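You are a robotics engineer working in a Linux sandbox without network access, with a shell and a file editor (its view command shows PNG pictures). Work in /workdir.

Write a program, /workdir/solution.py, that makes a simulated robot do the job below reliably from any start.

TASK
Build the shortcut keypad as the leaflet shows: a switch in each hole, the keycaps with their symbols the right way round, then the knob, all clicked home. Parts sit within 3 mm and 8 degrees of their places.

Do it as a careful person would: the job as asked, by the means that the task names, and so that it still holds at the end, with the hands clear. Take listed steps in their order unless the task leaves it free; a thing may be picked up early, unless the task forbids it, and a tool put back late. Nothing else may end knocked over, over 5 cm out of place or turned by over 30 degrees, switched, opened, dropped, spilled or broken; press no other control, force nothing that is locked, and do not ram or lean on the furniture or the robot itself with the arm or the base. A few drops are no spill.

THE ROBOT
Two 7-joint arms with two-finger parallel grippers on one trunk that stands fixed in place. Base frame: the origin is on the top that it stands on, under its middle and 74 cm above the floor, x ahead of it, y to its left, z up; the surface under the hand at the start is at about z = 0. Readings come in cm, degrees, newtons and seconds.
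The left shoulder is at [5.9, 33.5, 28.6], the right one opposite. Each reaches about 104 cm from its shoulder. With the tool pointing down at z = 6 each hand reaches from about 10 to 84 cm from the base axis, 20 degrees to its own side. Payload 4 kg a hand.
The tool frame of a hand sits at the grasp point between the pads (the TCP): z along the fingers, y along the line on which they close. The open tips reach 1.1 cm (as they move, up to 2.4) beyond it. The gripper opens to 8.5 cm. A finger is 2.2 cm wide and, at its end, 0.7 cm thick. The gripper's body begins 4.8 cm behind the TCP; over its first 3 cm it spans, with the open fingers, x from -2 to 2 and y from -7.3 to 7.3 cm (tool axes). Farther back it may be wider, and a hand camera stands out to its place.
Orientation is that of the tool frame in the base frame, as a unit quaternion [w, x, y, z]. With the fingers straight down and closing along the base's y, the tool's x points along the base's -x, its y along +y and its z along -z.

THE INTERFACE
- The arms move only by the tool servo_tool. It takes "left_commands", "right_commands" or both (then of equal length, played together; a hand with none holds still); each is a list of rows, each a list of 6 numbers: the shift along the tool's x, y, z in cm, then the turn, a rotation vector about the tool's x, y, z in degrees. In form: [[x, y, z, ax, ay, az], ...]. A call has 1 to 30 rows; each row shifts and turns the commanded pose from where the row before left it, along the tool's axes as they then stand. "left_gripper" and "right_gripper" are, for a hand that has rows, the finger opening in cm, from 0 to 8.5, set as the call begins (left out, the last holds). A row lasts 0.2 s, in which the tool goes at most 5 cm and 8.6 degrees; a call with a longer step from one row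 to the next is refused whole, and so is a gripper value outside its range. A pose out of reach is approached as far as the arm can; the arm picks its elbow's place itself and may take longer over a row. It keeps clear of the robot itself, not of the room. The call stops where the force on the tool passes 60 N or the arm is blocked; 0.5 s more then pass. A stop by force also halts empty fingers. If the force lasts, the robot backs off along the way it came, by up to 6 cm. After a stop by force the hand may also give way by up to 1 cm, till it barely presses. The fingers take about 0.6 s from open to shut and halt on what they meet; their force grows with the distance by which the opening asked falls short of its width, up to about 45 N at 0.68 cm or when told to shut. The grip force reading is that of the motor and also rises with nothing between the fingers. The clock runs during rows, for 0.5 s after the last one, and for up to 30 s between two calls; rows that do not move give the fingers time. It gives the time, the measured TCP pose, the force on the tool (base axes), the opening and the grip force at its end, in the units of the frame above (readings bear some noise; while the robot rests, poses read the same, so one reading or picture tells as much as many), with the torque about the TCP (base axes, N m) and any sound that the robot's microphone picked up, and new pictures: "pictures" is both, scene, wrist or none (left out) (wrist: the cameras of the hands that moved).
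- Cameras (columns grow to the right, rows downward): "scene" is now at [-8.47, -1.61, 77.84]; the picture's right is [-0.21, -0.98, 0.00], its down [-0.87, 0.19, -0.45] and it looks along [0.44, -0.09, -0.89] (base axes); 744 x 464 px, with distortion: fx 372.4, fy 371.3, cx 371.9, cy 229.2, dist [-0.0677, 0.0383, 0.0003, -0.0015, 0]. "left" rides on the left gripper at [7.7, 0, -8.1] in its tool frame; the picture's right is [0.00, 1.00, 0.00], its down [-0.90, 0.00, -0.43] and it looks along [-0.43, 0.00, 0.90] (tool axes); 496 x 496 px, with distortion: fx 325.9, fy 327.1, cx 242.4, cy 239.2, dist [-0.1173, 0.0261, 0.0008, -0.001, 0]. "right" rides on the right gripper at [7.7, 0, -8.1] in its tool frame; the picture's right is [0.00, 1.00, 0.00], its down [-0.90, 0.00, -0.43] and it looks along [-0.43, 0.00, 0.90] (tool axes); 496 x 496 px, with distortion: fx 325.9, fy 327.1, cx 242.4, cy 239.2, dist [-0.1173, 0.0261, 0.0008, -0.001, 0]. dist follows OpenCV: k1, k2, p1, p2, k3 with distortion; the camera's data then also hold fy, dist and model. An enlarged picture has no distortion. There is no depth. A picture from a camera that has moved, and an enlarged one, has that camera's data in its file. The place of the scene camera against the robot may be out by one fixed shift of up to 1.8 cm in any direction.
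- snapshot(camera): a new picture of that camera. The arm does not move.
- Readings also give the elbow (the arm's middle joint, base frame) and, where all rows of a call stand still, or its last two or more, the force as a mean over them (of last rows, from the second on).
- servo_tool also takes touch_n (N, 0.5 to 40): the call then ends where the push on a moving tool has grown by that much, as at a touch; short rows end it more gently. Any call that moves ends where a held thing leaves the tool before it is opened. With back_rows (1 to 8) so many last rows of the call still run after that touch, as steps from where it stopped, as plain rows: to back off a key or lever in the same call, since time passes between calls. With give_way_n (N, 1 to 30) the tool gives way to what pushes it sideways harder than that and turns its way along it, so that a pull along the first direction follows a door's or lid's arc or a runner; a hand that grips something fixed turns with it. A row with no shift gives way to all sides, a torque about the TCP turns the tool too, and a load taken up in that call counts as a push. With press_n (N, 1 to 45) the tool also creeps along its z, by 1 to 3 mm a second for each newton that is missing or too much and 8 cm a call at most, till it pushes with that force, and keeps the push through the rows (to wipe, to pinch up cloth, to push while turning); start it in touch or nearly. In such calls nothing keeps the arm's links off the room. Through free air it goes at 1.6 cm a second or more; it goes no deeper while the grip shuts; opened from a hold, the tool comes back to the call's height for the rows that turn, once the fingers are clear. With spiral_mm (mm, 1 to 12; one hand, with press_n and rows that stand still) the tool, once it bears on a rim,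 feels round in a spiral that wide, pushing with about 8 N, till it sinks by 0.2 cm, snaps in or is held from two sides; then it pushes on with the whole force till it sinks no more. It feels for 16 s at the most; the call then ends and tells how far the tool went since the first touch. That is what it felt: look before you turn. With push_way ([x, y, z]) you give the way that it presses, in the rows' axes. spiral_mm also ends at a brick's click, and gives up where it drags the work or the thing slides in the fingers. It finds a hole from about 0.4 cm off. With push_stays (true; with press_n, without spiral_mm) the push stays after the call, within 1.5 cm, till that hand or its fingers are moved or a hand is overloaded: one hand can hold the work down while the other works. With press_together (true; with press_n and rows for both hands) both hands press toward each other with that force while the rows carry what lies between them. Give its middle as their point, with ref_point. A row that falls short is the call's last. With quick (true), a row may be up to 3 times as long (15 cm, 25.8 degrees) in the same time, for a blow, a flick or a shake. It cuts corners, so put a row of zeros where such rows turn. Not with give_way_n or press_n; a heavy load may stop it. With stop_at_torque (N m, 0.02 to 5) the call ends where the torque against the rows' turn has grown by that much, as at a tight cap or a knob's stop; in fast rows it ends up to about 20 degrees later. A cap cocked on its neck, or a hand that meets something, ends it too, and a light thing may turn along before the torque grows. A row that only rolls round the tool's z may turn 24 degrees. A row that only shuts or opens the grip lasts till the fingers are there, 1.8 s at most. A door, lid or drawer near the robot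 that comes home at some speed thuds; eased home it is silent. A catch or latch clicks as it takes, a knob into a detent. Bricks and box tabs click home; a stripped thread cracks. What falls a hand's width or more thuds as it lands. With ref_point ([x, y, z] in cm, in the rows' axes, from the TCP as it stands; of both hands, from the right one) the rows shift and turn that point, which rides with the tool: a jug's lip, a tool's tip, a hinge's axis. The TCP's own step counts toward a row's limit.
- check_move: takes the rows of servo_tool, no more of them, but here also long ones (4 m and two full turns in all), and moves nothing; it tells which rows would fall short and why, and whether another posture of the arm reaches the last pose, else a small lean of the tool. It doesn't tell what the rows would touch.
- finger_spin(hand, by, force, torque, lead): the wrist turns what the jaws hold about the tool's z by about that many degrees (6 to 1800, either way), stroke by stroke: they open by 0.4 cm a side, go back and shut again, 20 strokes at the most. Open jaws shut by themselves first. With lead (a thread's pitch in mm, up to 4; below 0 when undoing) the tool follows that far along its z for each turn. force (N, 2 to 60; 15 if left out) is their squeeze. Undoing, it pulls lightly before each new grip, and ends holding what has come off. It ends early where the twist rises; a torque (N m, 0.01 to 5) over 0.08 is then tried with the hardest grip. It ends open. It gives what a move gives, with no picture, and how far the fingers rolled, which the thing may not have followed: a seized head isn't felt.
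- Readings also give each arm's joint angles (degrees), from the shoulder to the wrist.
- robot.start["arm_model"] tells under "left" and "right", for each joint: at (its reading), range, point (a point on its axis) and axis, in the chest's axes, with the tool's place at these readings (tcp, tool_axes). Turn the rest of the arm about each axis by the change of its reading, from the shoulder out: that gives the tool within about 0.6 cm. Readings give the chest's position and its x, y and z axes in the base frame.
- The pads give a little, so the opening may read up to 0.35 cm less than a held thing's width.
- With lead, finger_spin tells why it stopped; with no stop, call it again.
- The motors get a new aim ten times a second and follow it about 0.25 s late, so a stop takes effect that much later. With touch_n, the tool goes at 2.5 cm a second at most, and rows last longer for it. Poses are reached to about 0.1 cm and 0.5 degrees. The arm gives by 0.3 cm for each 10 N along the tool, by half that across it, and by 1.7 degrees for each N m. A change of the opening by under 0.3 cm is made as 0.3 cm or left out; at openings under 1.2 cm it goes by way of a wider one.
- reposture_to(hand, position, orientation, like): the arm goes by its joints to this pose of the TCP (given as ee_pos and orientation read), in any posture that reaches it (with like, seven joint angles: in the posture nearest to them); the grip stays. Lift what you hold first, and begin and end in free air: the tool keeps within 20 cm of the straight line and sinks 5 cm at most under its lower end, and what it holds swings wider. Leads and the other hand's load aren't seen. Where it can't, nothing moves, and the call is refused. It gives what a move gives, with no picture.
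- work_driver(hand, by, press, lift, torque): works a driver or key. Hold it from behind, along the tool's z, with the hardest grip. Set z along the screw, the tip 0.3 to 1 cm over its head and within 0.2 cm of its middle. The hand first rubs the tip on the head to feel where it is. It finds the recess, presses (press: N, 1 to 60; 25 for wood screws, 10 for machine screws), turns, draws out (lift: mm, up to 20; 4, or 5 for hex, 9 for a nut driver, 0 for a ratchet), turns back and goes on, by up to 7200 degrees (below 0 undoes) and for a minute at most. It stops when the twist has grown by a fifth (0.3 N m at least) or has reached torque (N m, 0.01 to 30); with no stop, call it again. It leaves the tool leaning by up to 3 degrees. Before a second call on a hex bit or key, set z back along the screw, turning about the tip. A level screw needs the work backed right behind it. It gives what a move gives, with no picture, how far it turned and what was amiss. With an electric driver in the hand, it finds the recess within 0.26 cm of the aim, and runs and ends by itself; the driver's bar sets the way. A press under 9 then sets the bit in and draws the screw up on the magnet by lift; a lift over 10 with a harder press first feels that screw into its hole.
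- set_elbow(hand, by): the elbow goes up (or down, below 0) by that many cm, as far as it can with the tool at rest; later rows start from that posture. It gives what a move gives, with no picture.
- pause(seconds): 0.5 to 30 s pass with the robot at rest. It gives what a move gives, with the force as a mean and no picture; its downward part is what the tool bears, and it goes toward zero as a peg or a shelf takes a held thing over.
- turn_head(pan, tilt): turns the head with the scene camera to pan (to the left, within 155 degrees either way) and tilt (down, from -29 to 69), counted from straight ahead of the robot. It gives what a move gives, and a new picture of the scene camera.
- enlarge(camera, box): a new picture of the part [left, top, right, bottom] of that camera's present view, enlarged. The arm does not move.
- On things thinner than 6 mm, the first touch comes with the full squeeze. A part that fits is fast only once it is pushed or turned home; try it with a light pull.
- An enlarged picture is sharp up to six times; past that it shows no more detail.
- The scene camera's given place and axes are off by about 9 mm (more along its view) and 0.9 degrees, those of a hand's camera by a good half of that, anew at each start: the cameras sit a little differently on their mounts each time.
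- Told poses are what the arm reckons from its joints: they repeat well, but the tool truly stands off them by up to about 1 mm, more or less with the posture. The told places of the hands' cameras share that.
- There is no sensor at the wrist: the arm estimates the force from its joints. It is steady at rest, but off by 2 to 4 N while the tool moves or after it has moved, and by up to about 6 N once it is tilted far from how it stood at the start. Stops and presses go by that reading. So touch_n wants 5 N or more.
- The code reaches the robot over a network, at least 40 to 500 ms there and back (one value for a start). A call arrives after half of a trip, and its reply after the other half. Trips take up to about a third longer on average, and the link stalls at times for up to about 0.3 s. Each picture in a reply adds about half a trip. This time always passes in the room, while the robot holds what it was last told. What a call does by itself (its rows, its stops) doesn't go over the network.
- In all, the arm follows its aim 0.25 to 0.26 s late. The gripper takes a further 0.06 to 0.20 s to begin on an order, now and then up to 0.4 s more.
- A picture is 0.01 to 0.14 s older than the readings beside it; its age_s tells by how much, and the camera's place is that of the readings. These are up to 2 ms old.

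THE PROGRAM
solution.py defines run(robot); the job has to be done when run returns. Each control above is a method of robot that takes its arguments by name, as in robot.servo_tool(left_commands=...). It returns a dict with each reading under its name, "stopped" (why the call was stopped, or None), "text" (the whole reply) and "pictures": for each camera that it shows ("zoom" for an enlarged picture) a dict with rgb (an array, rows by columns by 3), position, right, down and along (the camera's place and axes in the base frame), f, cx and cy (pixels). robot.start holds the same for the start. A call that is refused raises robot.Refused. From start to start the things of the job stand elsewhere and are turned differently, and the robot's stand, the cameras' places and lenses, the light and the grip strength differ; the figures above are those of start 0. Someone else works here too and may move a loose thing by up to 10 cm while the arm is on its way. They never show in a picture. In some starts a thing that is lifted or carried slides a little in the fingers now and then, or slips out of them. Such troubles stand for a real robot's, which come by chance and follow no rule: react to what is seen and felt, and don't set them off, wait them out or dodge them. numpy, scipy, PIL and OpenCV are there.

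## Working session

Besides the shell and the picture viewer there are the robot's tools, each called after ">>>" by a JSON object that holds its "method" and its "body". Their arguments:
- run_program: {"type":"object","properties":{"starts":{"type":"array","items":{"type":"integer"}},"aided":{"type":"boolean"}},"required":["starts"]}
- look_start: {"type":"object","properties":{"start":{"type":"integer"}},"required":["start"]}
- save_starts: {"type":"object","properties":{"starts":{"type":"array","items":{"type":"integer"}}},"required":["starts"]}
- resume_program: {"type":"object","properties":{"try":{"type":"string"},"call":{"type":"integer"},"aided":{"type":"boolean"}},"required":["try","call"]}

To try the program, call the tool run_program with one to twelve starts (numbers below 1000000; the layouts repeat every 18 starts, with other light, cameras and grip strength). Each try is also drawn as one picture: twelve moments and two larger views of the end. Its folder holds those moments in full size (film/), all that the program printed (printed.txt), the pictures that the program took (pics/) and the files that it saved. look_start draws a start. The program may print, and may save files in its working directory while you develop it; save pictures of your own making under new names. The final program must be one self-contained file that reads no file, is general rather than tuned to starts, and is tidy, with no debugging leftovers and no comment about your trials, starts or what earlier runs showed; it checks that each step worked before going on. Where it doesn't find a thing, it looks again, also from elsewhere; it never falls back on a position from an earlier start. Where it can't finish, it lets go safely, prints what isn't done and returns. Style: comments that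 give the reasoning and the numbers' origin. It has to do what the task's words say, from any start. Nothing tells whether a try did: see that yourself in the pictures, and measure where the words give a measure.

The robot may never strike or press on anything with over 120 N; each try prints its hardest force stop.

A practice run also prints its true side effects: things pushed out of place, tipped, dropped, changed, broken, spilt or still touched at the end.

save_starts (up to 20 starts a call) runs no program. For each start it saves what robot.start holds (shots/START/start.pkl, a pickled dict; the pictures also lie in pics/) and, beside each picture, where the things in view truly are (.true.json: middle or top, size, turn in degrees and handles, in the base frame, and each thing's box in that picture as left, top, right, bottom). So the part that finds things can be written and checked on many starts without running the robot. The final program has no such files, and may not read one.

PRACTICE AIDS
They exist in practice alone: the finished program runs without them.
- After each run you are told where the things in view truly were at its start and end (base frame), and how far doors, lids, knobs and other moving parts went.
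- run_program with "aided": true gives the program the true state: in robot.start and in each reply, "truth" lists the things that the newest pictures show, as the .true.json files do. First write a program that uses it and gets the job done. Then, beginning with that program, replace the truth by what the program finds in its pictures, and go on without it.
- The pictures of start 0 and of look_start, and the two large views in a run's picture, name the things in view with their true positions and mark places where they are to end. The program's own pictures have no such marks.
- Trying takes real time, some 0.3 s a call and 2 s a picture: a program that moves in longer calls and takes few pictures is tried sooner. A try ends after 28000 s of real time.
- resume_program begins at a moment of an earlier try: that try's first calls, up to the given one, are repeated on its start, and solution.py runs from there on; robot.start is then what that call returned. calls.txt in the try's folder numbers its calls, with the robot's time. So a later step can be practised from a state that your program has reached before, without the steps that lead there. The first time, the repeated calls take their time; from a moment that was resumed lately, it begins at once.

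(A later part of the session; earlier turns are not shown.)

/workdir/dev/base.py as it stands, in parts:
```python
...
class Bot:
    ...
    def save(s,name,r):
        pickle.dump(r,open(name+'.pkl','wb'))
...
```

>>> {"method": "run_program", "body": {"starts": [108,218,310,419,529,602,713,805,914,1023,1114,1205]}}

```text
start 108: the program ran to its end; ended at 1044 s after 788 calls; force stops 0; side effects: none; picture: runs/031_start108/film.png
truly, at the start (base frame, cm): shortcut keypad middle [23.8, 0.8, 1.5], turned 93.0 degrees; key mechanism middle [24.6, 13.2, 0.8], turned -131.0 degrees; key mechanism middle [41.3, 22.2, 0.8], turned -110.0 degrees; key mechanism middle [36.6, 8.7, 0.8], turned -99.0 degrees; key mechanism middle [30.4, 18.4, 0.8], turned 95.0 degrees; key mechanism middle [7.3, 14.6, 0.8], turned 55.0 degrees; key mechanism middle [24.6, 22.3, 0.8], turned 50.0 degrees; key mechanism middle [11.2, 15.0, 0.8], turned -124.0 degrees; key mechanism middle [39.6, 14.4, 0.8], turned -4.0 degrees; key mechanism middle [27.9, 35.8, 0.8], turned -140.0 degrees; red keycap middle [36.6, -21.2, 0.6], turned -140.0 degrees; green keycap middle [23.4, -24.2, 0.6], turned 91.0 degrees; yellow keycap middle [33.1, -10.2, 0.6], turned 1.0 degrees; black keycap middle [32.5, -0.5, 0.6], turned -78.0 degrees; blue keycap middle [37.0, 0.6, 0.6], turned -71.0 degrees; white keycap middle [48.2, -19.1, 0.6], turned 148.0 degrees
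truly, at the end (base frame, cm): shortcut keypad middle [23.7, 0.7, 1.5], turned 93.0 degrees; key mechanism middle [21.7, 5.4, 1.9], turned -87.0 degrees; key mechanism middle [21.8, 3.0, 1.9], turned 93.0 degrees; key mechanism middle [25.6, -4.0, 1.9], turned 93.0 degrees; key mechanism middle [22.2, -4.2, 1.9], turned -87.0 degrees; key mechanism middle [25.2, 3.2, 1.9], turned -177.0 degrees; red keycap middle [22.2, -4.2, 2.9], turned -177.0 degrees; green keycap middle [22.1, -1.8, 2.9], turned 93.0 degrees; yellow keycap middle [22.0, 0.6, 2.9], turned -87.0 degrees; black keycap middle [21.8, 3.0, 2.9], turned -87.0 degrees; blue keycap middle [21.7, 5.4, 2.9], turned 93.0 degrees; white keycap middle [25.6, -4.0, 2.9], turned 93.0 degrees; orange keycap middle [25.5, -1.6, 2.9], turned 3.0 degrees; purple keycap middle [25.4, 0.8, 2.9], turned -177.0 degrees; teal keycap middle [25.2, 3.2, 2.9], turned 93.0 degrees; volume knob middle [25.1, 6.1, 2.8], turned -112.0 degrees
The switch needs another go: the part has slipped out of the left hand.

start 218: the program ran to its end; ended at 1340 s after 884 calls; force stops 0; side effects: none; picture: runs/031_start218/film.png
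truly, at the start (base frame, cm): shortcut keypad middle [50.1, -8.1, 1.5], turned 6.0 degrees; key mechanism middle [32.8, -7.4, 0.8], turned 4.0 degrees; key mechanism middle [39.1, -13.8, 0.8], turned 157.0 degrees; key mechanism middle [20.8, -16.3, 0.8], turned -81.0 degrees; key mechanism middle [47.4, 3.9, 0.8], turned 176.0 degrees; key mechanism middle [42.9, 7.3, 0.8], turned -92.0 degrees; key mechanism middle [28.3, -10.8, 0.8], turned -165.0 degrees; key mechanism middle [54.7, 0.8, 0.8], turned -40.0 degrees; key mechanism middle [29.5, -0.7, 0.8], turned -142.0 degrees; key mechanism middle [27.9, -5.3, 0.8], turned 87.0 degrees; red keycap middle [63.3, 3.0, 0.6], turned -59.0 degrees; green keycap middle [76.6, -16.3, 0.6], turned 167.0 degrees; yellow keycap middle [68.5, -0.8, 0.6], turned -17.0 degrees; black keycap middle [50.3, -29.0, 0.6], turned 151.0 degrees; blue keycap middle [61.6, -18.5, 0.6], turned -51.0 degrees; white keycap middle [75.3, -9.1, 0.6], turned -63.0 degrees
truly, at the end (base frame, cm): shortcut keypad middle [50.2, -8.0, 1.5], turned 6.0 degrees; key mechanism middle [45.2, -6.8, 1.9], turned 6.0 degrees; key mechanism middle [54.8, -5.9, 1.9], turned -174.0 degrees; key mechanism middle [52.7, -9.5, 1.9], turned 95.0 degrees; key mechanism middle [47.6, -6.6, 1.9], turned -174.0 degrees; key mechanism middle [50.3, -9.7, 1.9], turned -84.0 degrees; key mechanism middle [52.4, -6.1, 1.9], turned -174.0 degrees; key mechanism middle [45.5, -10.2, 1.9], turned -84.0 degrees; key mechanism middle [47.9, -9.9, 1.9], turned -174.0 degrees; key mechanism middle [50.0, -6.3, 1.9], turned 96.0 degrees; red keycap middle [45.2, -6.8, 2.9], turned -85.0 degrees; green keycap middle [47.6, -6.6, 2.9], turned 5.0 degrees; yellow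 keycap middle [50.0, -6.3, 2.9], turned 6.0 degrees; black keycap middle [52.4, -6.1, 2.9], turned -174.0 degrees; blue keycap middle [54.8, -5.9, 2.9], turned 5.0 degrees; white keycap middle [45.5, -10.2, 2.9], turned 5.0 degrees
The switch needs another go: the part has slipped out of the left hand.

start 310: the program ran to its end; ended at 1040 s after 789 calls; force stops 0; side effects: none; picture: runs/031_start310/film.png
truly, at the start (base frame, cm): shortcut keypad middle [29.3, -8.8, 1.5], turned 25.0 degrees; key mechanism middle [13.9, -5.2, 0.8], turned 157.0 degrees; key mechanism middle [16.1, -9.5, 0.8], turned -69.0 degrees; key mechanism middle [39.2, 1.8, 0.8], turned -44.0 degrees; key mechanism middle [27.7, 3.2, 0.8], turned -152.0 degrees; key mechanism middle [15.1, -17.5, 0.8], turned 38.0 degrees; key mechanism middle [8.9, -4.1, 0.8], turned 117.0 degrees; key mechanism middle [6.3, -20.7, 0.8], turned 93.0 degrees; key mechanism middle [28.3, 8.1, 0.8], turned 33.0 degrees; key mechanism middle [34.6, -21.5, 0.8], turned -129.0 degrees; red keycap middle [61.5, -12.1, 0.6], turned 27.0 degrees; green keycap middle [54.3, -28.9, 0.6], turned 153.0 degrees; yellow keycap middle [40.9, -9.8, 0.6], turned 145.0 degrees; black keycap middle [46.5, -24.5, 0.6], turned -73.0 degrees; blue keycap middle [44.1, -3.6, 0.6], turned 13.0 degrees; white keycap middle [55.5, -2.2, 0.6], turned 134.0 degrees
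truly, at the end (base frame, cm): shortcut keypad middle [29.6, -8.7, 1.5], turned 25.0 degrees; key mechanism middle [28.1, -11.3, 1.9], turned -155.0 degrees; key mechanism middle [31.0, -6.1, 1.9], turned -65.0 degrees; key mechanism middle [26.7, -8.2, 1.9], turned -65.0 degrees; key mechanism middle [24.5, -9.2, 1.9], turned -155.0 degrees; key mechanism middle [26.0, -12.3, 1.9], turned 25.0 degrees; key mechanism middle [30.3, -10.2, 1.9], turned 115.0 degrees; key mechanism middle [32.5, -9.2, 1.9], turned 115.0 degrees; key mechanism middle [33.2, -5.1, 1.9], turned 25.0 degrees; key mechanism middle [28.8, -7.2, 1.9], turned -155.0 degrees; red keycap middle [24.5, -9.2, 2.9], turned 25.0 degrees; green keycap middle [26.7, -8.2, 2.9], turned 25.0 degrees; yellow keycap middle [28.8, -7.2, 2.9], turned -155.0 degrees; black keycap middle [31.0, -6.1, 2.9], turned -65.0 degrees; blue keycap middle [33.2, -5.1, 2.9], turned 25.0 degrees; white keycap middle [26.0, -12.3, 2.9], turned -155.0 degrees
The switch needs another go: the fingers did not get the switch.

start 419: the program ran to its end; ended at 989 s after 777 calls; force stops 0; side effects: none; picture: runs/031_start419/film.png
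truly, at the start (base frame, cm): shortcut keypad middle [41.5, -1.3, 1.5], turned 15.0 degrees; key mechanism middle [27.5, -16.3, 0.8], turned -114.0 degrees; key mechanism middle [21.1, -1.7, 0.8], turned 11.0 degrees; key mechanism middle [39.3, 15.4, 0.8], turned -151.0 degrees; key mechanism middle [26.6, -1.3, 0.8], turned 130.0 degrees; key mechanism middle [43.0, -11.4, 0.8], turned 39.0 degrees; key mechanism middle [23.5, 9.5, 0.8], turned -100.0 degrees; key mechanism middle [39.6, 10.0, 0.8], turned -5.0 degrees; key mechanism middle [24.1, -12.0, 0.8], turned -23.0 degrees; key mechanism middle [48.4, -15.0, 0.8], turned 69.0 degrees; red keycap middle [68.1, -7.6, 0.6], turned -77.0 degrees; green keycap middle [72.3, -3.0, 0.6], turned 30.0 degrees; yellow keycap middle [62.2, 5.5, 0.6], turned 179.0 degrees; black keycap middle [44.5, -17.9, 0.6], turned 111.0 degrees; blue keycap middle [56.7, -13.5, 0.6], turned 18.0 degrees; white keycap middle [78.2, -5.7, 0.6], turned 76.0 degrees
truly, at the end (base frame, cm): shortcut keypad middle [41.1, -1.5, 1.5], turned 14.0 degrees; key mechanism middle [41.5, -3.1, 1.9], turned -76.0 degrees; key mechanism middle [38.3, -0.4, 1.9], turned 14.0 degrees; key mechanism middle [43.8, -2.5, 1.9], turned -76.0 degrees; key mechanism middle [43.0, 0.8, 1.9], turned 104.0 degrees; key mechanism middle [40.6, 0.2, 1.9], turned 14.0 degrees; key mechanism middle [45.3, 1.4, 1.9], turned -76.0 degrees; key mechanism middle [39.2, -3.7, 1.9], turned 14.0 degrees; key mechanism middle [36.8, -4.3, 1.9], turned 104.0 degrees; red keycap middle [36.0, -1.0, 2.9], turned -76.0 degrees; green keycap middle [38.3, -0.4, 2.9], turned 14.0 degrees; yellow keycap middle [40.6, 0.2, 2.9], turned -166.0 degrees; black keycap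 middle [43.0, 0.8, 2.9], turned 104.0 degrees; blue keycap middle [45.3, 1.4, 2.9], turned 14.0 degrees; white keycap middle [36.8, -4.3, 2.9], turned 14.0 degrees; orange keycap middle [39.2, -3.7, 2.9], turned -165.0 degrees

start 529: the program ran to its end; ended at 996 s after 745 calls; force stops 0; side effects: none; picture: runs/031_start529/film.png
truly, at the start (base frame, cm): shortcut keypad middle [34.2, -17.3, 1.5], turned -97.0 degrees; key mechanism middle [47.5, 1.4, 0.8], turned 100.0 degrees; key mechanism middle [22.4, -9.2, 0.8], turned 119.0 degrees; key mechanism middle [36.2, -5.5, 0.8], turned 172.0 degrees; key mechanism middle [27.3, -29.7, 0.8], turned -90.0 degrees; key mechanism middle [15.5, -8.4, 0.8], turned -90.0 degrees; key mechanism middle [22.2, -1.6, 0.8], turned 3.0 degrees; key mechanism middle [7.8, 8.3, 0.8], turned -26.0 degrees; key mechanism middle [34.1, -2.1, 0.8], turned 169.0 degrees; key mechanism middle [26.8, 6.0, 0.8], turned -42.0 degrees; red keycap middle [70.9, -10.7, 0.6], turned 169.0 degrees; green keycap middle [59.1, -24.6, 0.6], turned 179.0 degrees; yellow keycap middle [59.4, -0.4, 0.6], turned 114.0 degrees; black keycap middle [41.4, -4.2, 0.6], turned -40.0 degrees; blue keycap middle [41.9, -8.1, 0.6], turned 3.0 degrees; white keycap middle [61.9, -8.0, 0.6], turned -48.0 degrees
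truly, at the end (base frame, cm): shortcut keypad middle [33.8, -16.9, 1.5], turned -97.0 degrees; key mechanism middle [35.2, -19.5, 1.9], turned 83.0 degrees; key mechanism middle [35.0, -21.9, 1.9], turned 83.0 degrees; key mechanism middle [32.1, -16.7, 1.9], turned -97.0 degrees; key mechanism middle [32.4, -14.4, 1.9], turned -96.0 degrees; key mechanism middle [35.5, -17.1, 1.9], turned -7.0 degrees; key mechanism middle [31.9, -19.1, 1.9], turned -6.0 degrees; key mechanism middle [32.7, -12.0, 1.9], turned -7.0 degrees; red keycap middle [36.1, -12.4, 2.9], turned 173.0 degrees; green keycap middle [35.8, -14.7, 2.9], turned -97.0 degrees; yellow keycap middle [35.5, -17.1, 2.9], turned 83.0 degrees; black keycap middle [35.2, -19.5, 2.9], turned -6.0 degrees; blue keycap middle [35.0, -21.9, 2.9], turned -97.0 degrees; white keycap middle [32.7, -12.0, 2.9], turned -97.0 degrees; orange keycap middle [32.4, -14.4, 2.9], turned 84.0 degrees; purple keycap middle [32.1, -16.7, 2.9], turned -6.0 degrees

start 602: the program ran to its end; ended at 1386 s after 1336 calls; force stops 0; side effects: none; picture: runs/031_start602/film.png
truly, at the start (base frame, cm): shortcut keypad middle [18.4, -5.8, 1.5], turned 73.0 degrees; key mechanism middle [13.9, 13.1, 0.8], turned 97.0 degrees; key mechanism middle [32.1, 7.1, 0.8], turned -85.0 degrees; key mechanism middle [23.5, 10.2, 0.8], turned -80.0 degrees; key mechanism middle [36.8, 21.5, 0.8], turned 104.0 degrees; key mechanism middle [21.9, 18.3, 0.8], turned 52.0 degrees; key mechanism middle [22.3, 23.0, 0.8], turned 108.0 degrees; key mechanism middle [40.7, 4.9, 0.8], turned 84.0 degrees; key mechanism middle [9.4, 6.6, 0.8], turned -95.0 degrees; key mechanism middle [32.6, 12.0, 0.8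], turned -151.0 degrees; red keycap middle [28.3, -36.4, 0.6], turned -169.0 degrees; green keycap middle [11.9, -28.7, 0.6], turned -82.0 degrees; yellow keycap middle [37.0, -25.1, 0.6], turned -156.0 degrees; black keycap middle [31.4, -10.1, 0.6], turned -102.0 degrees; blue keycap middle [21.4, -22.4, 0.6], turned -133.0 degrees; white keycap middle [28.6, -42.3, 0.6], turned -73.0 degrees
truly, at the end (base frame, cm): shortcut keypad middle [18.4, -5.8, 1.5], turned 73.0 degrees; key mechanism middle [20.0, -6.3, 1.9], turned 73.0 degrees; key mechanism middle [16.0, -7.6, 1.9], turned -107.0 degrees; key mechanism middle [16.8, -5.3, 1.9], turned -107.0 degrees; key mechanism middle [15.3, -9.9, 1.9], turned 73.0 degrees; key mechanism middle [18.6, -10.9, 1.9], turned 73.0 degrees; key mechanism middle [19.3, -8.6, 1.9], turned 73.0 degrees; key mechanism middle [18.2, -0.7, 1.9], turned 73.0 degrees; key mechanism middle [20.7, -4.0, 1.9], turned -107.0 degrees; key mechanism middle [17.5, -3.0, 1.9], turned -107.0 degrees; red keycap middle [15.3, -9.9, 2.9], turned 163.0 degrees; green keycap middle [16.0, -7.6, 2.9], turned 73.0 degrees; yellow keycap middle [16.8, -5.3, 2.9], turned -107.0 degrees; black keycap middle [17.5, -3.0, 2.9], turned -107.0 degrees; blue keycap middle [18.2, -0.7, 2.9], turned 73.0 degrees; white keycap middle [18.6, -10.9, 2.9], turned -107.0 degrees
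The switch needs another go: the part has slipped out of the left hand.
The blue keycap needs another go: the part has slipped out of the left hand.

start 713: the program ran to its end; ended at 1100 s after 930 calls; force stops 0; side effects: none; picture: runs/031_start713/film.png
truly, at the start (base frame, cm): shortcut keypad middle [20.1, 0.2, 1.5], turned 178.0 degrees; key mechanism middle [15.2, -18.5, 0.8], turned -106.0 degrees; key mechanism middle [3.6, 25.4, 0.8], turned -87.0 degrees; key mechanism middle [29.0, 8.2, 0.8], turned -104.0 degrees; key mechanism middle [26.7, 18.5, 0.8], turned -6.0 degrees; key mechanism middle [21.8, 18.1, 0.8], turned -42.0 degrees; key mechanism middle [14.8, 24.1, 0.8], turned -24.0 degrees; key mechanism middle [42.1, 23.2, 0.8], turned -102.0 degrees; key mechanism middle [38.2, 16.5, 0.8], turned 175.0 degrees; key mechanism middle [28.2, 13.9, 0.8], turned 77.0 degrees; red keycap middle [15.6, -27.4, 0.6], turned -89.0 degrees; green keycap middle [21.9, -23.7, 0.6], turned -7.0 degrees; yellow keycap middle [42.5, -17.7, 0.6], turned -49.0 degrees; black keycap middle [23.9, -9.6, 0.6], turned -82.0 degrees; blue keycap middle [32.2, -11.9, 0.6], turned 15.0 degrees; white keycap middle [45.1, -23.8, 0.6], turned 120.0 degrees
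truly, at the end (base frame, cm): shortcut keypad middle [20.1, 0.2, 1.5], turned 177.0 degrees; key mechanism middle [15.3, -1.3, 1.9], turned -93.0 degrees; key mechanism middle [17.8, 2.0, 1.9], turned -93.0 degrees; key mechanism middle [22.5, -1.6, 1.9], turned -93.0 degrees; key mechanism middle [17.7, -1.4, 1.9], turned -3.0 degrees; key mechanism middle [22.6, 1.8, 1.9], turned -3.0 degrees; key mechanism middle [20.2, 1.9, 1.9], turned -3.0 degrees; key mechanism middle [25.0, 1.7, 1.9], turned 177.0 degrees; key mechanism middle [24.9, -1.7, 1.9], turned 177.0 degrees; key mechanism middle [20.1, -1.5, 1.9], turned 87.0 degrees; red keycap middle [24.9, -1.7, 2.9], turned -93.0 degrees; green keycap middle [22.5, -1.6, 2.9], turned 177.0 degrees; yellow keycap middle [20.1, -1.5, 2.9], turned -3.0 degrees; black keycap middle [17.7, -1.4, 2.9], turned -92.0 degrees; blue keycap middle [15.3, -1.3, 2.9], turned 177.0 degrees; white keycap middle [25.0, 1.7, 2.9], turned 177.0 degrees

start 805: the program ran to its end; ended at 1236 s after 914 calls; force stops 0; side effects: none; picture: runs/031_start805/film.png
truly, at the start (base frame, cm): shortcut keypad middle [48.2, -16.2, 1.5], turned 84.0 degrees; key mechanism middle [36.9, -1.7, 0.8], turned -177.0 degrees; key mechanism middle [38.2, -7.5, 0.8], turned -70.0 degrees; key mechanism middle [30.5, 4.5, 0.8], turned 128.0 degrees; key mechanism middle [49.0, -1.7, 0.8], turned -56.0 degrees; key mechanism middle [27.9, 11.4, 0.8], turned 12.0 degrees; key mechanism middle [44.3, 1.6, 0.8], turned 5.0 degrees; key mechanism middle [56.8, -17.7, 0.8], turned -120.0 degrees; key mechanism middle [22.7, 9.1, 0.8], turned 74.0 degrees; key mechanism middle [31.3, 11.6, 0.8], turned -170.0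 degrees; red keycap middle [70.4, 5.4, 0.6], turned 123.0 degrees; green keycap middle [69.5, -13.5, 0.6], turned 179.0 degrees; yellow keycap middle [55.0, -3.5, 0.6], turned -83.0 degrees; black keycap middle [64.5, -15.1, 0.6], turned -61.0 degrees; blue keycap middle [60.9, -4.0, 0.6], turned -21.0 degrees; white keycap middle [69.5, -1.7, 0.6], turned -159.0 degrees
truly, at the end (base frame, cm): shortcut keypad middle [48.3, -16.1, 1.5], turned 84.0 degrees; key mechanism middle [46.6, -16.0, 1.9], turned -96.0 degrees; key mechanism middle [49.5, -21.1, 1.9], turned 84.0 degrees; key mechanism middle [47.1, -11.2, 1.9], turned -96.0 degrees; key mechanism middle [49.7, -18.7, 1.9], turned -6.0 degrees; key mechanism middle [46.3, -18.4, 1.9], turned -6.0 degrees; key mechanism middle [46.1, -20.7, 1.9], turned -96.0 degrees; key mechanism middle [46.8, -13.6, 1.9], turned 84.0 degrees; red keycap middle [46.1, -20.7, 2.9], turned 84.0 degrees; green keycap middle [46.3, -18.4, 2.9], turned 85.0 degrees; yellow keycap middle [46.6, -16.0, 2.9], turned -96.0 degrees; black keycap middle [46.8, -13.6, 2.9], turned -96.0 degrees; blue keycap middle [47.1, -11.2, 2.9], turned 84.0 degrees; white keycap middle [49.5, -21.1, 2.9], turned -96.0 degrees; orange keycap middle [49.7, -18.7, 2.9], turned 85.0 degrees; purple keycap middle [50.0, -16.3, 2.9], turned -6.0 degrees
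The switch needs another go: the part has slipped out of the right hand.
The red keycap needs another go: the fingers did not get the red keycap.

start 914: the program ran to its end; ended at 1118 s after 859 calls; force stops 0; side effects: none; picture: runs/031_start914/film.png
truly, at the start (base frame, cm): shortcut keypad middle [45.2, -5.6, 1.5], turned 92.0 degrees; key mechanism middle [36.0, -9.9, 0.8], turned -67.0 degrees; key mechanism middle [15.9, 2.5, 0.8], turned -91.0 degrees; key mechanism middle [13.6, -12.5, 0.8], turned 99.0 degrees; key mechanism middle [38.7, 10.4, 0.8], turned -73.0 degrees; key mechanism middle [37.1, -20.1, 0.8], turned -173.0 degrees; key mechanism middle [25.1, 8.2, 0.8], turned -28.0 degrees; key mechanism middle [55.8, 7.1, 0.8], turned 153.0 degrees; key mechanism middle [29.6, -5.0, 0.8], turned -168.0 degrees; key mechanism middle [39.3, 4.5, 0.8], turned 153.0 degrees; red keycap middle [75.4, 4.2, 0.6], turned 13.0 degrees; green keycap middle [67.6, -14.0, 0.6], turned -120.0 degrees; yellow keycap middle [69.9, -4.9, 0.6], turned 17.0 degrees; black keycap middle [54.8, -3.7, 0.6], turned 127.0 degrees; blue keycap middle [59.0, 0.6, 0.6], turned 13.0 degrees; white keycap middle [66.5, 4.1, 0.6], turned -172.0 degrees
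truly, at the end (base frame, cm): shortcut keypad middle [44.9, -5.8, 1.5], turned 91.0 degrees; key mechanism middle [43.2, -5.9, 1.9], turned -89.0 degrees; key mechanism middle [46.6, -8.2, 1.9], turned -89.0 degrees; key mechanism middle [43.1, -3.5, 1.9], turned -89.0 degrees; key mechanism middle [43.2, -10.7, 1.9], turned -179.0 degrees; key mechanism middle [46.6, -10.6, 1.9], turned -89.0 degrees; key mechanism middle [43.1, -1.1, 1.9], turned -179.0 degrees; key mechanism middle [43.2, -8.3, 1.9], turned -179.0 degrees; red keycap middle [43.2, -10.7, 2.9], turned 1.0 degrees; green keycap middle [43.2, -8.3, 2.9], turned 90.0 degrees; yellow keycap middle [43.2, -5.9, 2.9], turned 91.0 degrees; black keycap middle [43.1, -3.5, 2.9], turned 91.0 degrees; blue keycap middle [43.1, -1.1, 2.9], turned 91.0 degrees; white keycap middle [46.6, -10.6, 2.9], turned -89.0 degrees; orange keycap middle [46.6, -8.2, 2.9], turned 91.0 degrees; purple keycap middle [46.6, -5.8, 2.9], turned 1.0 degrees
The switch needs another go: the part has slipped out of the right hand.

start 1023: the program ran to its end; ended at 1215 s after 760 calls; force stops 0; side effects: none; picture: runs/031_start1023/film.png
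truly, at the start (base frame, cm): shortcut keypad middle [50.0, -5.0, 1.5], turned 77.0 degrees; key mechanism middle [19.2, 1.6, 0.8], turned 81.0 degrees; key mechanism middle [26.2, -26.3, 0.8], turned -4.0 degrees; key mechanism middle [32.9, -2.9, 0.8], turned -31.0 degrees; key mechanism middle [41.8, 6.1, 0.8], turned -102.0 degrees; key mechanism middle [19.3, 5.8, 0.8], turned 104.0 degrees; key mechanism middle [30.8, 3.4, 0.8], turned -103.0 degrees; key mechanism middle [40.9, -18.8, 0.8], turned -124.0 degrees; key mechanism middle [22.7, -8.0, 0.8], turned 40.0 degrees; key mechanism middle [41.2, 16.8, 0.8], turned -173.0 degrees; red keycap middle [78.8, 3.0, 0.6], turned 77.0 degrees; green keycap middle [68.2, -18.9, 0.6], turned -39.0 degrees; yellow keycap middle [51.0, 14.0, 0.6], turned -172.0 degrees; black keycap middle [53.3, -18.0, 0.6], turned -20.0 degrees; blue keycap middle [61.9, -4.8, 0.6], turned -26.0 degrees; white keycap middle [66.3, 7.5, 0.6], turned -70.0 degrees
truly, at the end (base frame, cm): shortcut keypad middle [50.0, -4.9, 1.5], turned 76.0 degrees; key mechanism middle [49.5, 0.2, 1.9], turned 76.0 degrees; key mechanism middle [52.2, -3.0, 1.9], turned -14.0 degrees; key mechanism middle [50.6, -10.0, 1.9], turned 77.0 degrees; key mechanism middle [47.2, -9.2, 1.9], turned -103.0 degrees; key mechanism middle [51.1, -7.6, 1.9], turned 77.0 degrees; key mechanism middle [51.7, -5.3, 1.9], turned 166.0 degrees; red keycap middle [47.2, -9.2, 2.9], turned 76.0 degrees; green keycap middle [47.8, -6.8, 2.9], turned 76.0 degrees; yellow keycap middle [48.4, -4.5, 2.9], turned -103.0 degrees; black keycap middle [48.9, -2.2, 2.9], turned -14.0 degrees; blue keycap middle [49.5, 0.2, 2.9], turned 76.0 degrees; white keycap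 middle [50.6, -10.0, 2.9], turned -103.0 degrees; orange keycap middle [51.1, -7.6, 2.9], turned 77.0 degrees; purple keycap middle [51.7, -5.3, 2.9], turned 166.0 degrees; teal keycap middle [52.2, -3.0, 2.9], turned 77.0 degrees

start 1114: the program ran to its end; ended at 1339 s after 1001 calls; force stops 0; side effects: none; picture: runs/031_start1114/film.png
truly, at the start (base frame, cm): shortcut keypad middle [43.4, -10.7, 1.5], turned 58.0 degrees; key mechanism middle [33.2, -9.0, 0.8], turned -30.0 degrees; key mechanism middle [32.5, -22.5, 0.8], turned -62.0 degrees; key mechanism middle [43.4, 1.8, 0.8], turned 46.0 degrees; key mechanism middle [12.1, 6.5, 0.8], turned -135.0 degrees; key mechanism middle [17.1, 7.3, 0.8], turned -146.0 degrees; key mechanism middle [28.1, -12.0, 0.8], turned -68.0 degrees; key mechanism middle [34.4, 6.1, 0.8], turned -1.0 degrees; key mechanism middle [27.7, 10.0, 0.8], turned 101.0 degrees; key mechanism middle [25.3, -4.2, 0.8], turned 164.0 degrees; red keycap middle [68.7, 1.5, 0.6], turned 152.0 degrees; green keycap middle [66.9, -7.0, 0.6], turned 53.0 degrees; yellow keycap middle [62.7, 4.4, 0.6], turned 43.0 degrees; black keycap middle [59.3, -6.9, 0.6], turned -70.0 degrees; blue keycap middle [48.0, 3.6, 0.6], turned 7.0 degrees; white keycap middle [72.6, -1.8, 0.6], turned -106.0 degrees
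truly, at the end (base frame, cm): shortcut keypad middle [43.4, -10.7, 1.5], turned 58.0 degrees; key mechanism middle [39.4, -13.8, 1.9], turned -32.0 degrees; key mechanism middle [44.5, -5.7, 1.9], turned -32.0 degrees; key mechanism middle [40.7, -11.8, 1.9], turned 58.0 degrees; key mechanism middle [46.1, -9.5, 1.9], turned -122.0 degrees; key mechanism middle [42.3, -15.6, 1.9], turned 148.0 degrees; key mechanism middle [44.8, -11.6, 1.9], turned 148.0 degrees; key mechanism middle [43.2, -7.7, 1.9], turned -32.0 degrees; key mechanism middle [43.5, -13.6, 1.9], turned 148.0 degrees; key mechanism middle [42.0, -9.7, 1.9], turned 148.0 degrees; red keycap middle [39.4, -13.8, 2.9], turned 148.0 degrees; green keycap middle [40.7, -11.8, 2.9], turned 58.0 degrees; yellow keycap middle [42.0, -9.7, 2.9], turned 58.0 degrees; black keycap middle [43.2, -7.7, 2.9], turned -32.0 degrees; blue keycap middle [44.5, -5.7, 2.9], turned 58.0 degrees; white keycap middle [42.3, -15.6, 2.9], turned -122.0 degrees
The switch needs another go: the part has slipped out of the right hand.
The switch needs another go: the part has slipped out of the right hand.

start 1205: the program ran to its end; ended at 1319 s after 820 calls; force stops 0; side effects: none; picture: runs/031_start1205/film.png
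truly, at the start (base frame, cm): shortcut keypad middle [46.0, -4.6, 1.5], turned -6.0 degrees; key mechanism middle [23.2, -9.8, 0.8], turned 105.0 degrees; key mechanism middle [57.9, 2.2, 0.8], turned 26.0 degrees; key mechanism middle [26.1, -5.5, 0.8], turned 79.0 degrees; key mechanism middle [31.7, 11.8, 0.8], turned 78.0 degrees; key mechanism middle [44.7, 9.6, 0.8], turned -175.0 degrees; key mechanism middle [15.2, 12.7, 0.8], turned 103.0 degrees; key mechanism middle [31.2, -3.1, 0.8], turned -159.0 degrees; key mechanism middle [46.8, -15.8, 0.8], turned 152.0 degrees; key mechanism middle [14.2, -2.5, 0.8], turned -170.0 degrees; red keycap middle [72.3, 3.4, 0.6], turned 106.0 degrees; green keycap middle [73.4, -14.3, 0.6], turned 146.0 degrees; yellow keycap middle [73.7, -4.5, 0.6], turned -78.0 degrees; black keycap middle [51.0, 6.6, 0.6], turned -141.0 degrees; blue keycap middle [58.4, -3.1, 0.6], turned 148.0 degrees; white keycap middle [77.7, -3.9, 0.6], turned 0.0 degrees
truly, at the end (base frame, cm): shortcut keypad middle [47.1, -4.1, 1.5], turned -8.0 degrees; key mechanism middle [42.2, -5.2, 1.9], turned 82.0 degrees; key mechanism middle [52.1, -3.1, 1.9], turned -8.0 degrees; key mechanism middle [45.0, -2.1, 1.9], turned 82.0 degrees; key mechanism middle [44.5, -5.5, 1.9], turned 82.0 degrees; key mechanism middle [42.6, -1.8, 1.9], turned 172.0 degrees; key mechanism middle [49.3, -6.1, 1.9], turned 82.0 degrees; key mechanism middle [49.7, -2.8, 1.9], turned 172.0 degrees; key mechanism middle [47.4, -2.4, 1.9], turned 172.0 degrees; key mechanism middle [46.9, -5.8, 1.9], turned 172.0 degrees; red keycap middle [42.6, -1.8, 2.9], turned 82.0 degrees; green keycap middle [45.0, -2.1, 2.9], turned -8.0 degrees; yellow keycap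 middle [47.4, -2.4, 2.9], turned -8.0 degrees; black keycap middle [49.7, -2.8, 2.9], turned -97.0 degrees; blue keycap middle [52.1, -3.1, 2.9], turned -8.0 degrees; white keycap middle [42.2, -5.2, 2.9], turned -8.0 degrees
The switch needs another go: the part has slipped out of the left hand.
```

```bash
cd /workdir && ls runs | tail -20 && cmp solution.py tmp/final_1.py && echo same && cat dev/ends.py
```

```text
027_start4
028_start11
028_start2
028_start8
028_start9
029_start11
030_start11
030_start5
031_start1023
031_start108
031_start1114
031_start1205
031_start218
031_start310
031_start419
031_start529
031_start602
031_start713
031_start805
031_start914
same
import sys,glob,numpy as np,cv2,os
from PIL import Image
tiles=[]
for r in sys.argv[1:]:
    im=np.array(Image.open(r+'/film.png').convert('RGB'))[600:]
    row=[]
    for part in (im[:,:640],im[:,640:]):
        m=(part[...,0]>220)&(part[...,1]<70)&(part[...,2]>220)
        if m.sum()>50:
            ys,xs=np.nonzero(m); cy,cx=int(np.median(ys)),int(np.median(xs))
            row.append((m.sum(),np.pad(part,((100,100),(220,220),(0,0)))[cy+20:cy+180,cx:cx+440]))
    end=row[0][1] if row else np.zeros((160,440,3),np.uint8)
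    pics=sorted([f for f in glob.glob(r+'/pics/*.png') if f.endswith(('left.png','right.png'))],key=lambda f:int(os.path.basename(f).split('_')[0]))
    last=cv2.resize(np.array(Image.open(pics[-1]).convert('RGB'))[90:330,130:370],(240,240))
    t=np.hstack([cv2.resize(end,None,fx=1.5,fy=1.5,interpolation=cv2.INTER_CUBIC),last]).copy()
    cv2.putText(t,r.split('start')[1],(4,22),0,.8,(255,255,255),2); tiles.append(t)
if len(tiles)%2: tiles.append(tiles[0]*0)
Image.fromarray(np.vstack([np.hstack(tiles[i:i+2]) for i in range(0,len(tiles),2)])).save('tmp/m.png')
```

```bash
cd /workdir && ls runs/031_start108 runs/031_start108/film && cat runs/031_start108/printed.txt && ls src dev
```

```text
runs/031_start108:
calls.txt
film
film.png
pics
printed.txt
solution.py

runs/031_start108/film:
00_0s.png
01_38s.png
02_74s.png
03_125s.png
04_177s.png
05_249s.png
06_345s.png
07_477s.png
08_627s.png
09_777s.png
10_911s.png
11_1044s.png
The switch needs another go: the part has slipped out of the left hand.
dev:
base.py
brief.py
build.py
callof.py
ed.py
ends.py
fake.py
geo1.py
geo2.py
geo3.py
geo4.py
geo5.py
geo6.py
held_set.py
inject_deaf.py
inject_drop.py
inject_flip.py
inject_green.py
inject_probe.py
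inject_wedge.py
kset.py
lib.py
mont.py
showlog.sh
stats.py
story.py
stray_set.py
survey_test.py
t1.py
t1a.py
t2.py
t3.py
t4.py
t5.py
t5b.py
t6.py
t7.py
t8.py

src:
10_head.py
20_shapes.py
30_vision.py
40_arm.py
50_job.py
60_build.py
90_run.py
```

```bash
cd /workdir && python dev/ends.py runs/031_* && python -c "
from PIL import Image
print(Image.open('tmp/m.png').size, Image.open('runs/031_start108/film.png').size)"
```

```text
(1800, 1440) (1280, 1000)
```

View /workdir/tmp/m.png

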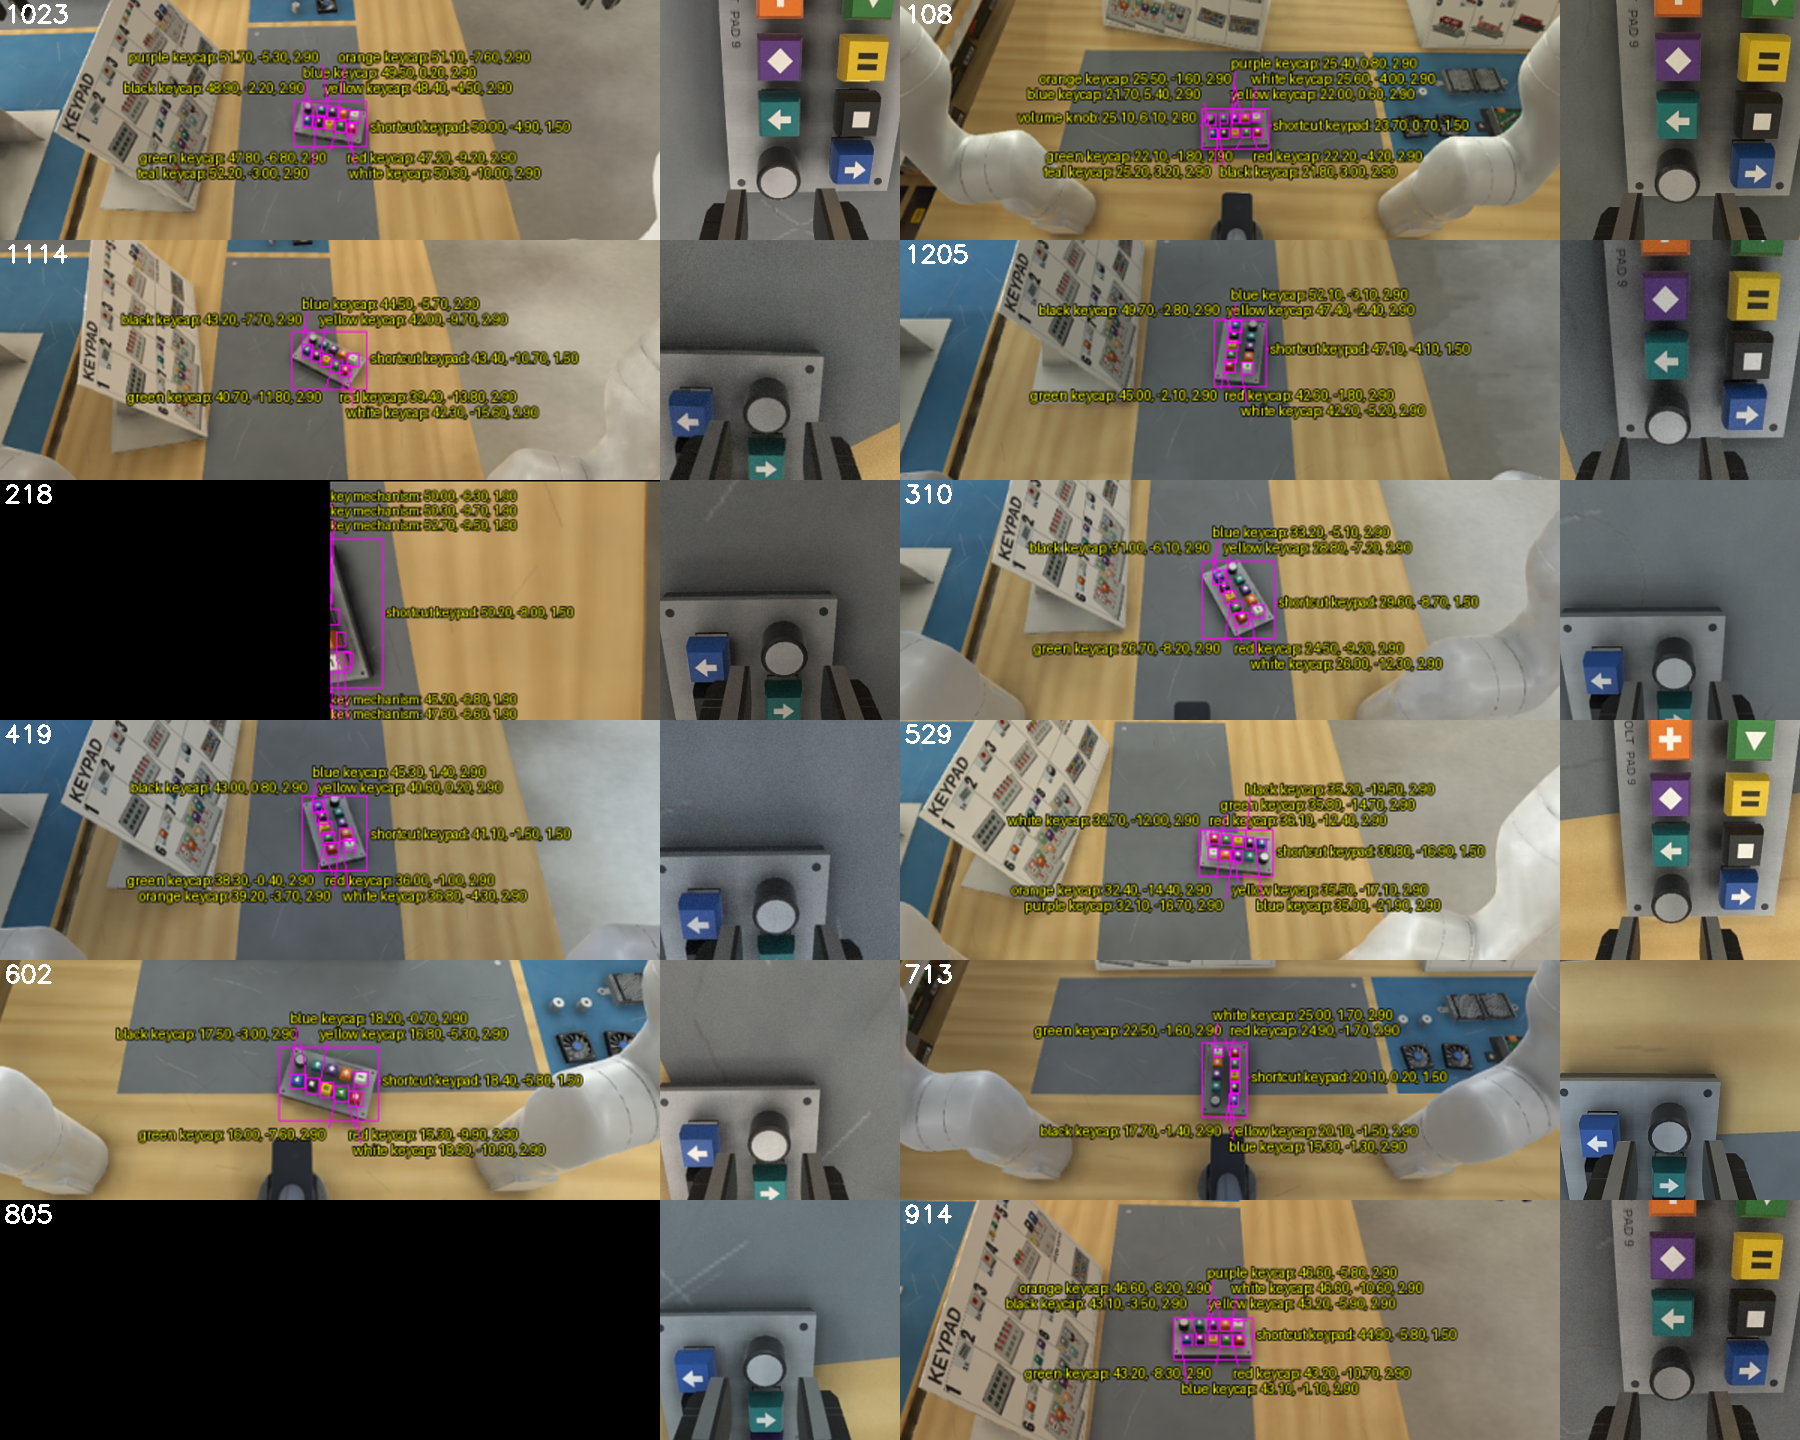

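View /workdir/runs/031_start108/film.png

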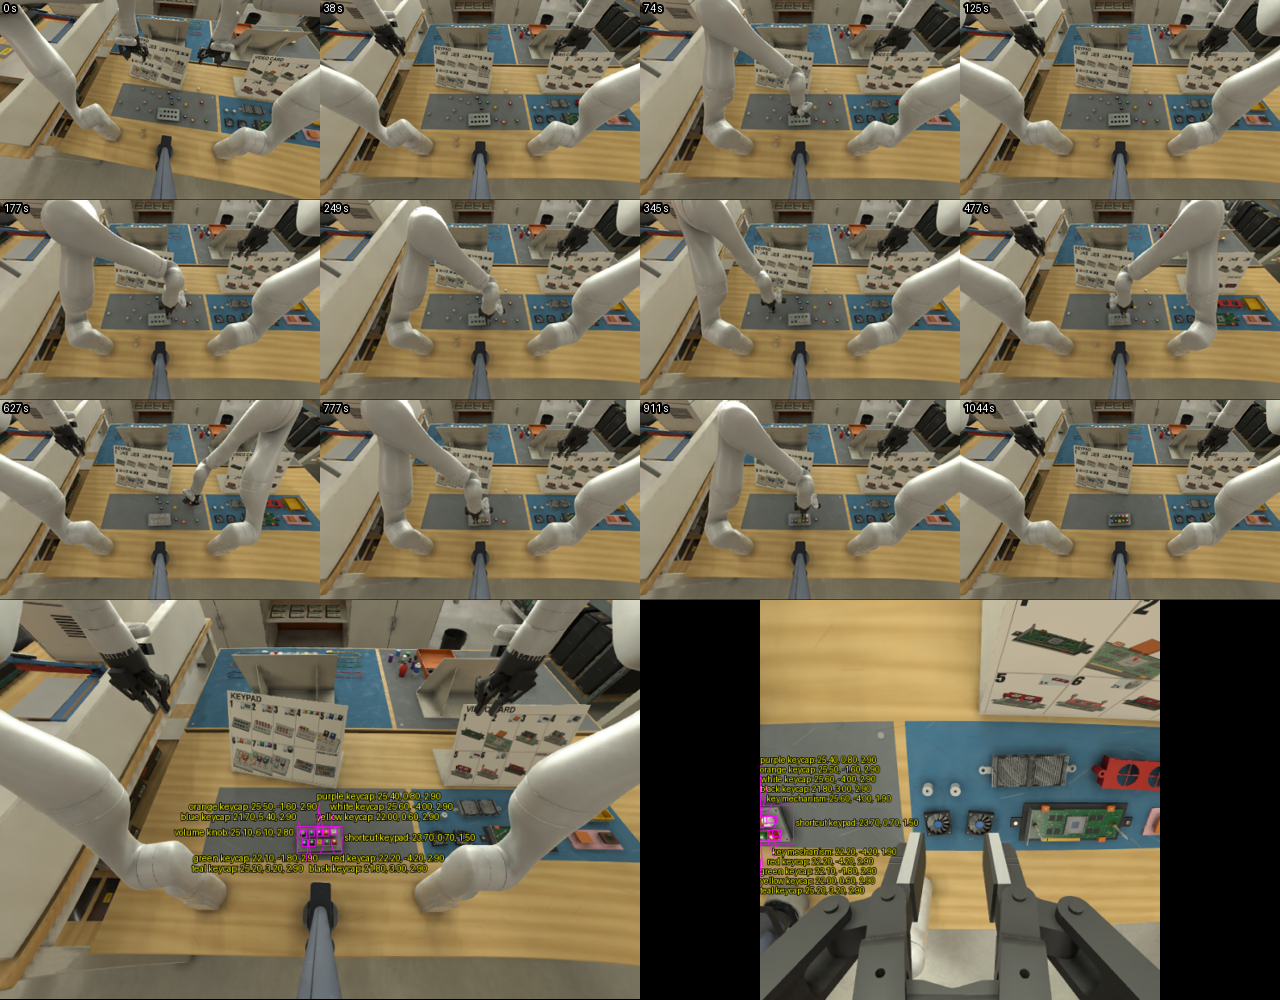

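```bash
cd /workdir && python - <<'E'
from PIL import Image
import numpy as np
a=[np.array(Image.open(f'runs/031_start{s}/film.png').convert('RGB'))[600:] for s in (218,805)]
Image.fromarray(np.vstack(a)).save('tmp/m2.png')
E
for d in runs/031_*; do echo "== $d"; cat $d/printed.txt; tail -1 $d/calls.txt | cut -c1-150; done
```

```text
== runs/031_start1023
760 1215.1 s servo_tool
== runs/031_start108
The switch needs another go: the part has slipped out of the left hand.
788 1043.9 s servo_tool
== runs/031_start1114
The switch needs another go: the part has slipped out of the right hand.
The switch needs another go: the part has slipped out of the right hand.
1001 1338.7 s servo_tool
== runs/031_start1205
The switch needs another go: the part has slipped out of the left hand.
820 1318.7 s servo_tool
== runs/031_start218
The switch needs another go: the part has slipped out of the left hand.
884 1339.9 s servo_tool
== runs/031_start310
The switch needs another go: the fingers did not get the switch.
789 1040.2 s servo_tool
== runs/031_start419
777 988.6 s servo_tool
== runs/031_start529
745 996.4 s servo_tool
== runs/031_start602
The switch needs another go: the part has slipped out of the left hand.
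The blue keycap needs another go: the part has slipped out of the left hand.
1336 1386.0 s servo_tool
== runs/031_start713
930 1099.5 s servo_tool
== runs/031_start805
The switch needs another go: the part has slipped out of the right hand.
The red keycap needs another go: the fingers did not get the red keycap.
914 1235.5 s servo_tool
== runs/031_start914
The switch needs another go: the part has slipped out of the right hand.
859 1118.1 s servo_tool
```

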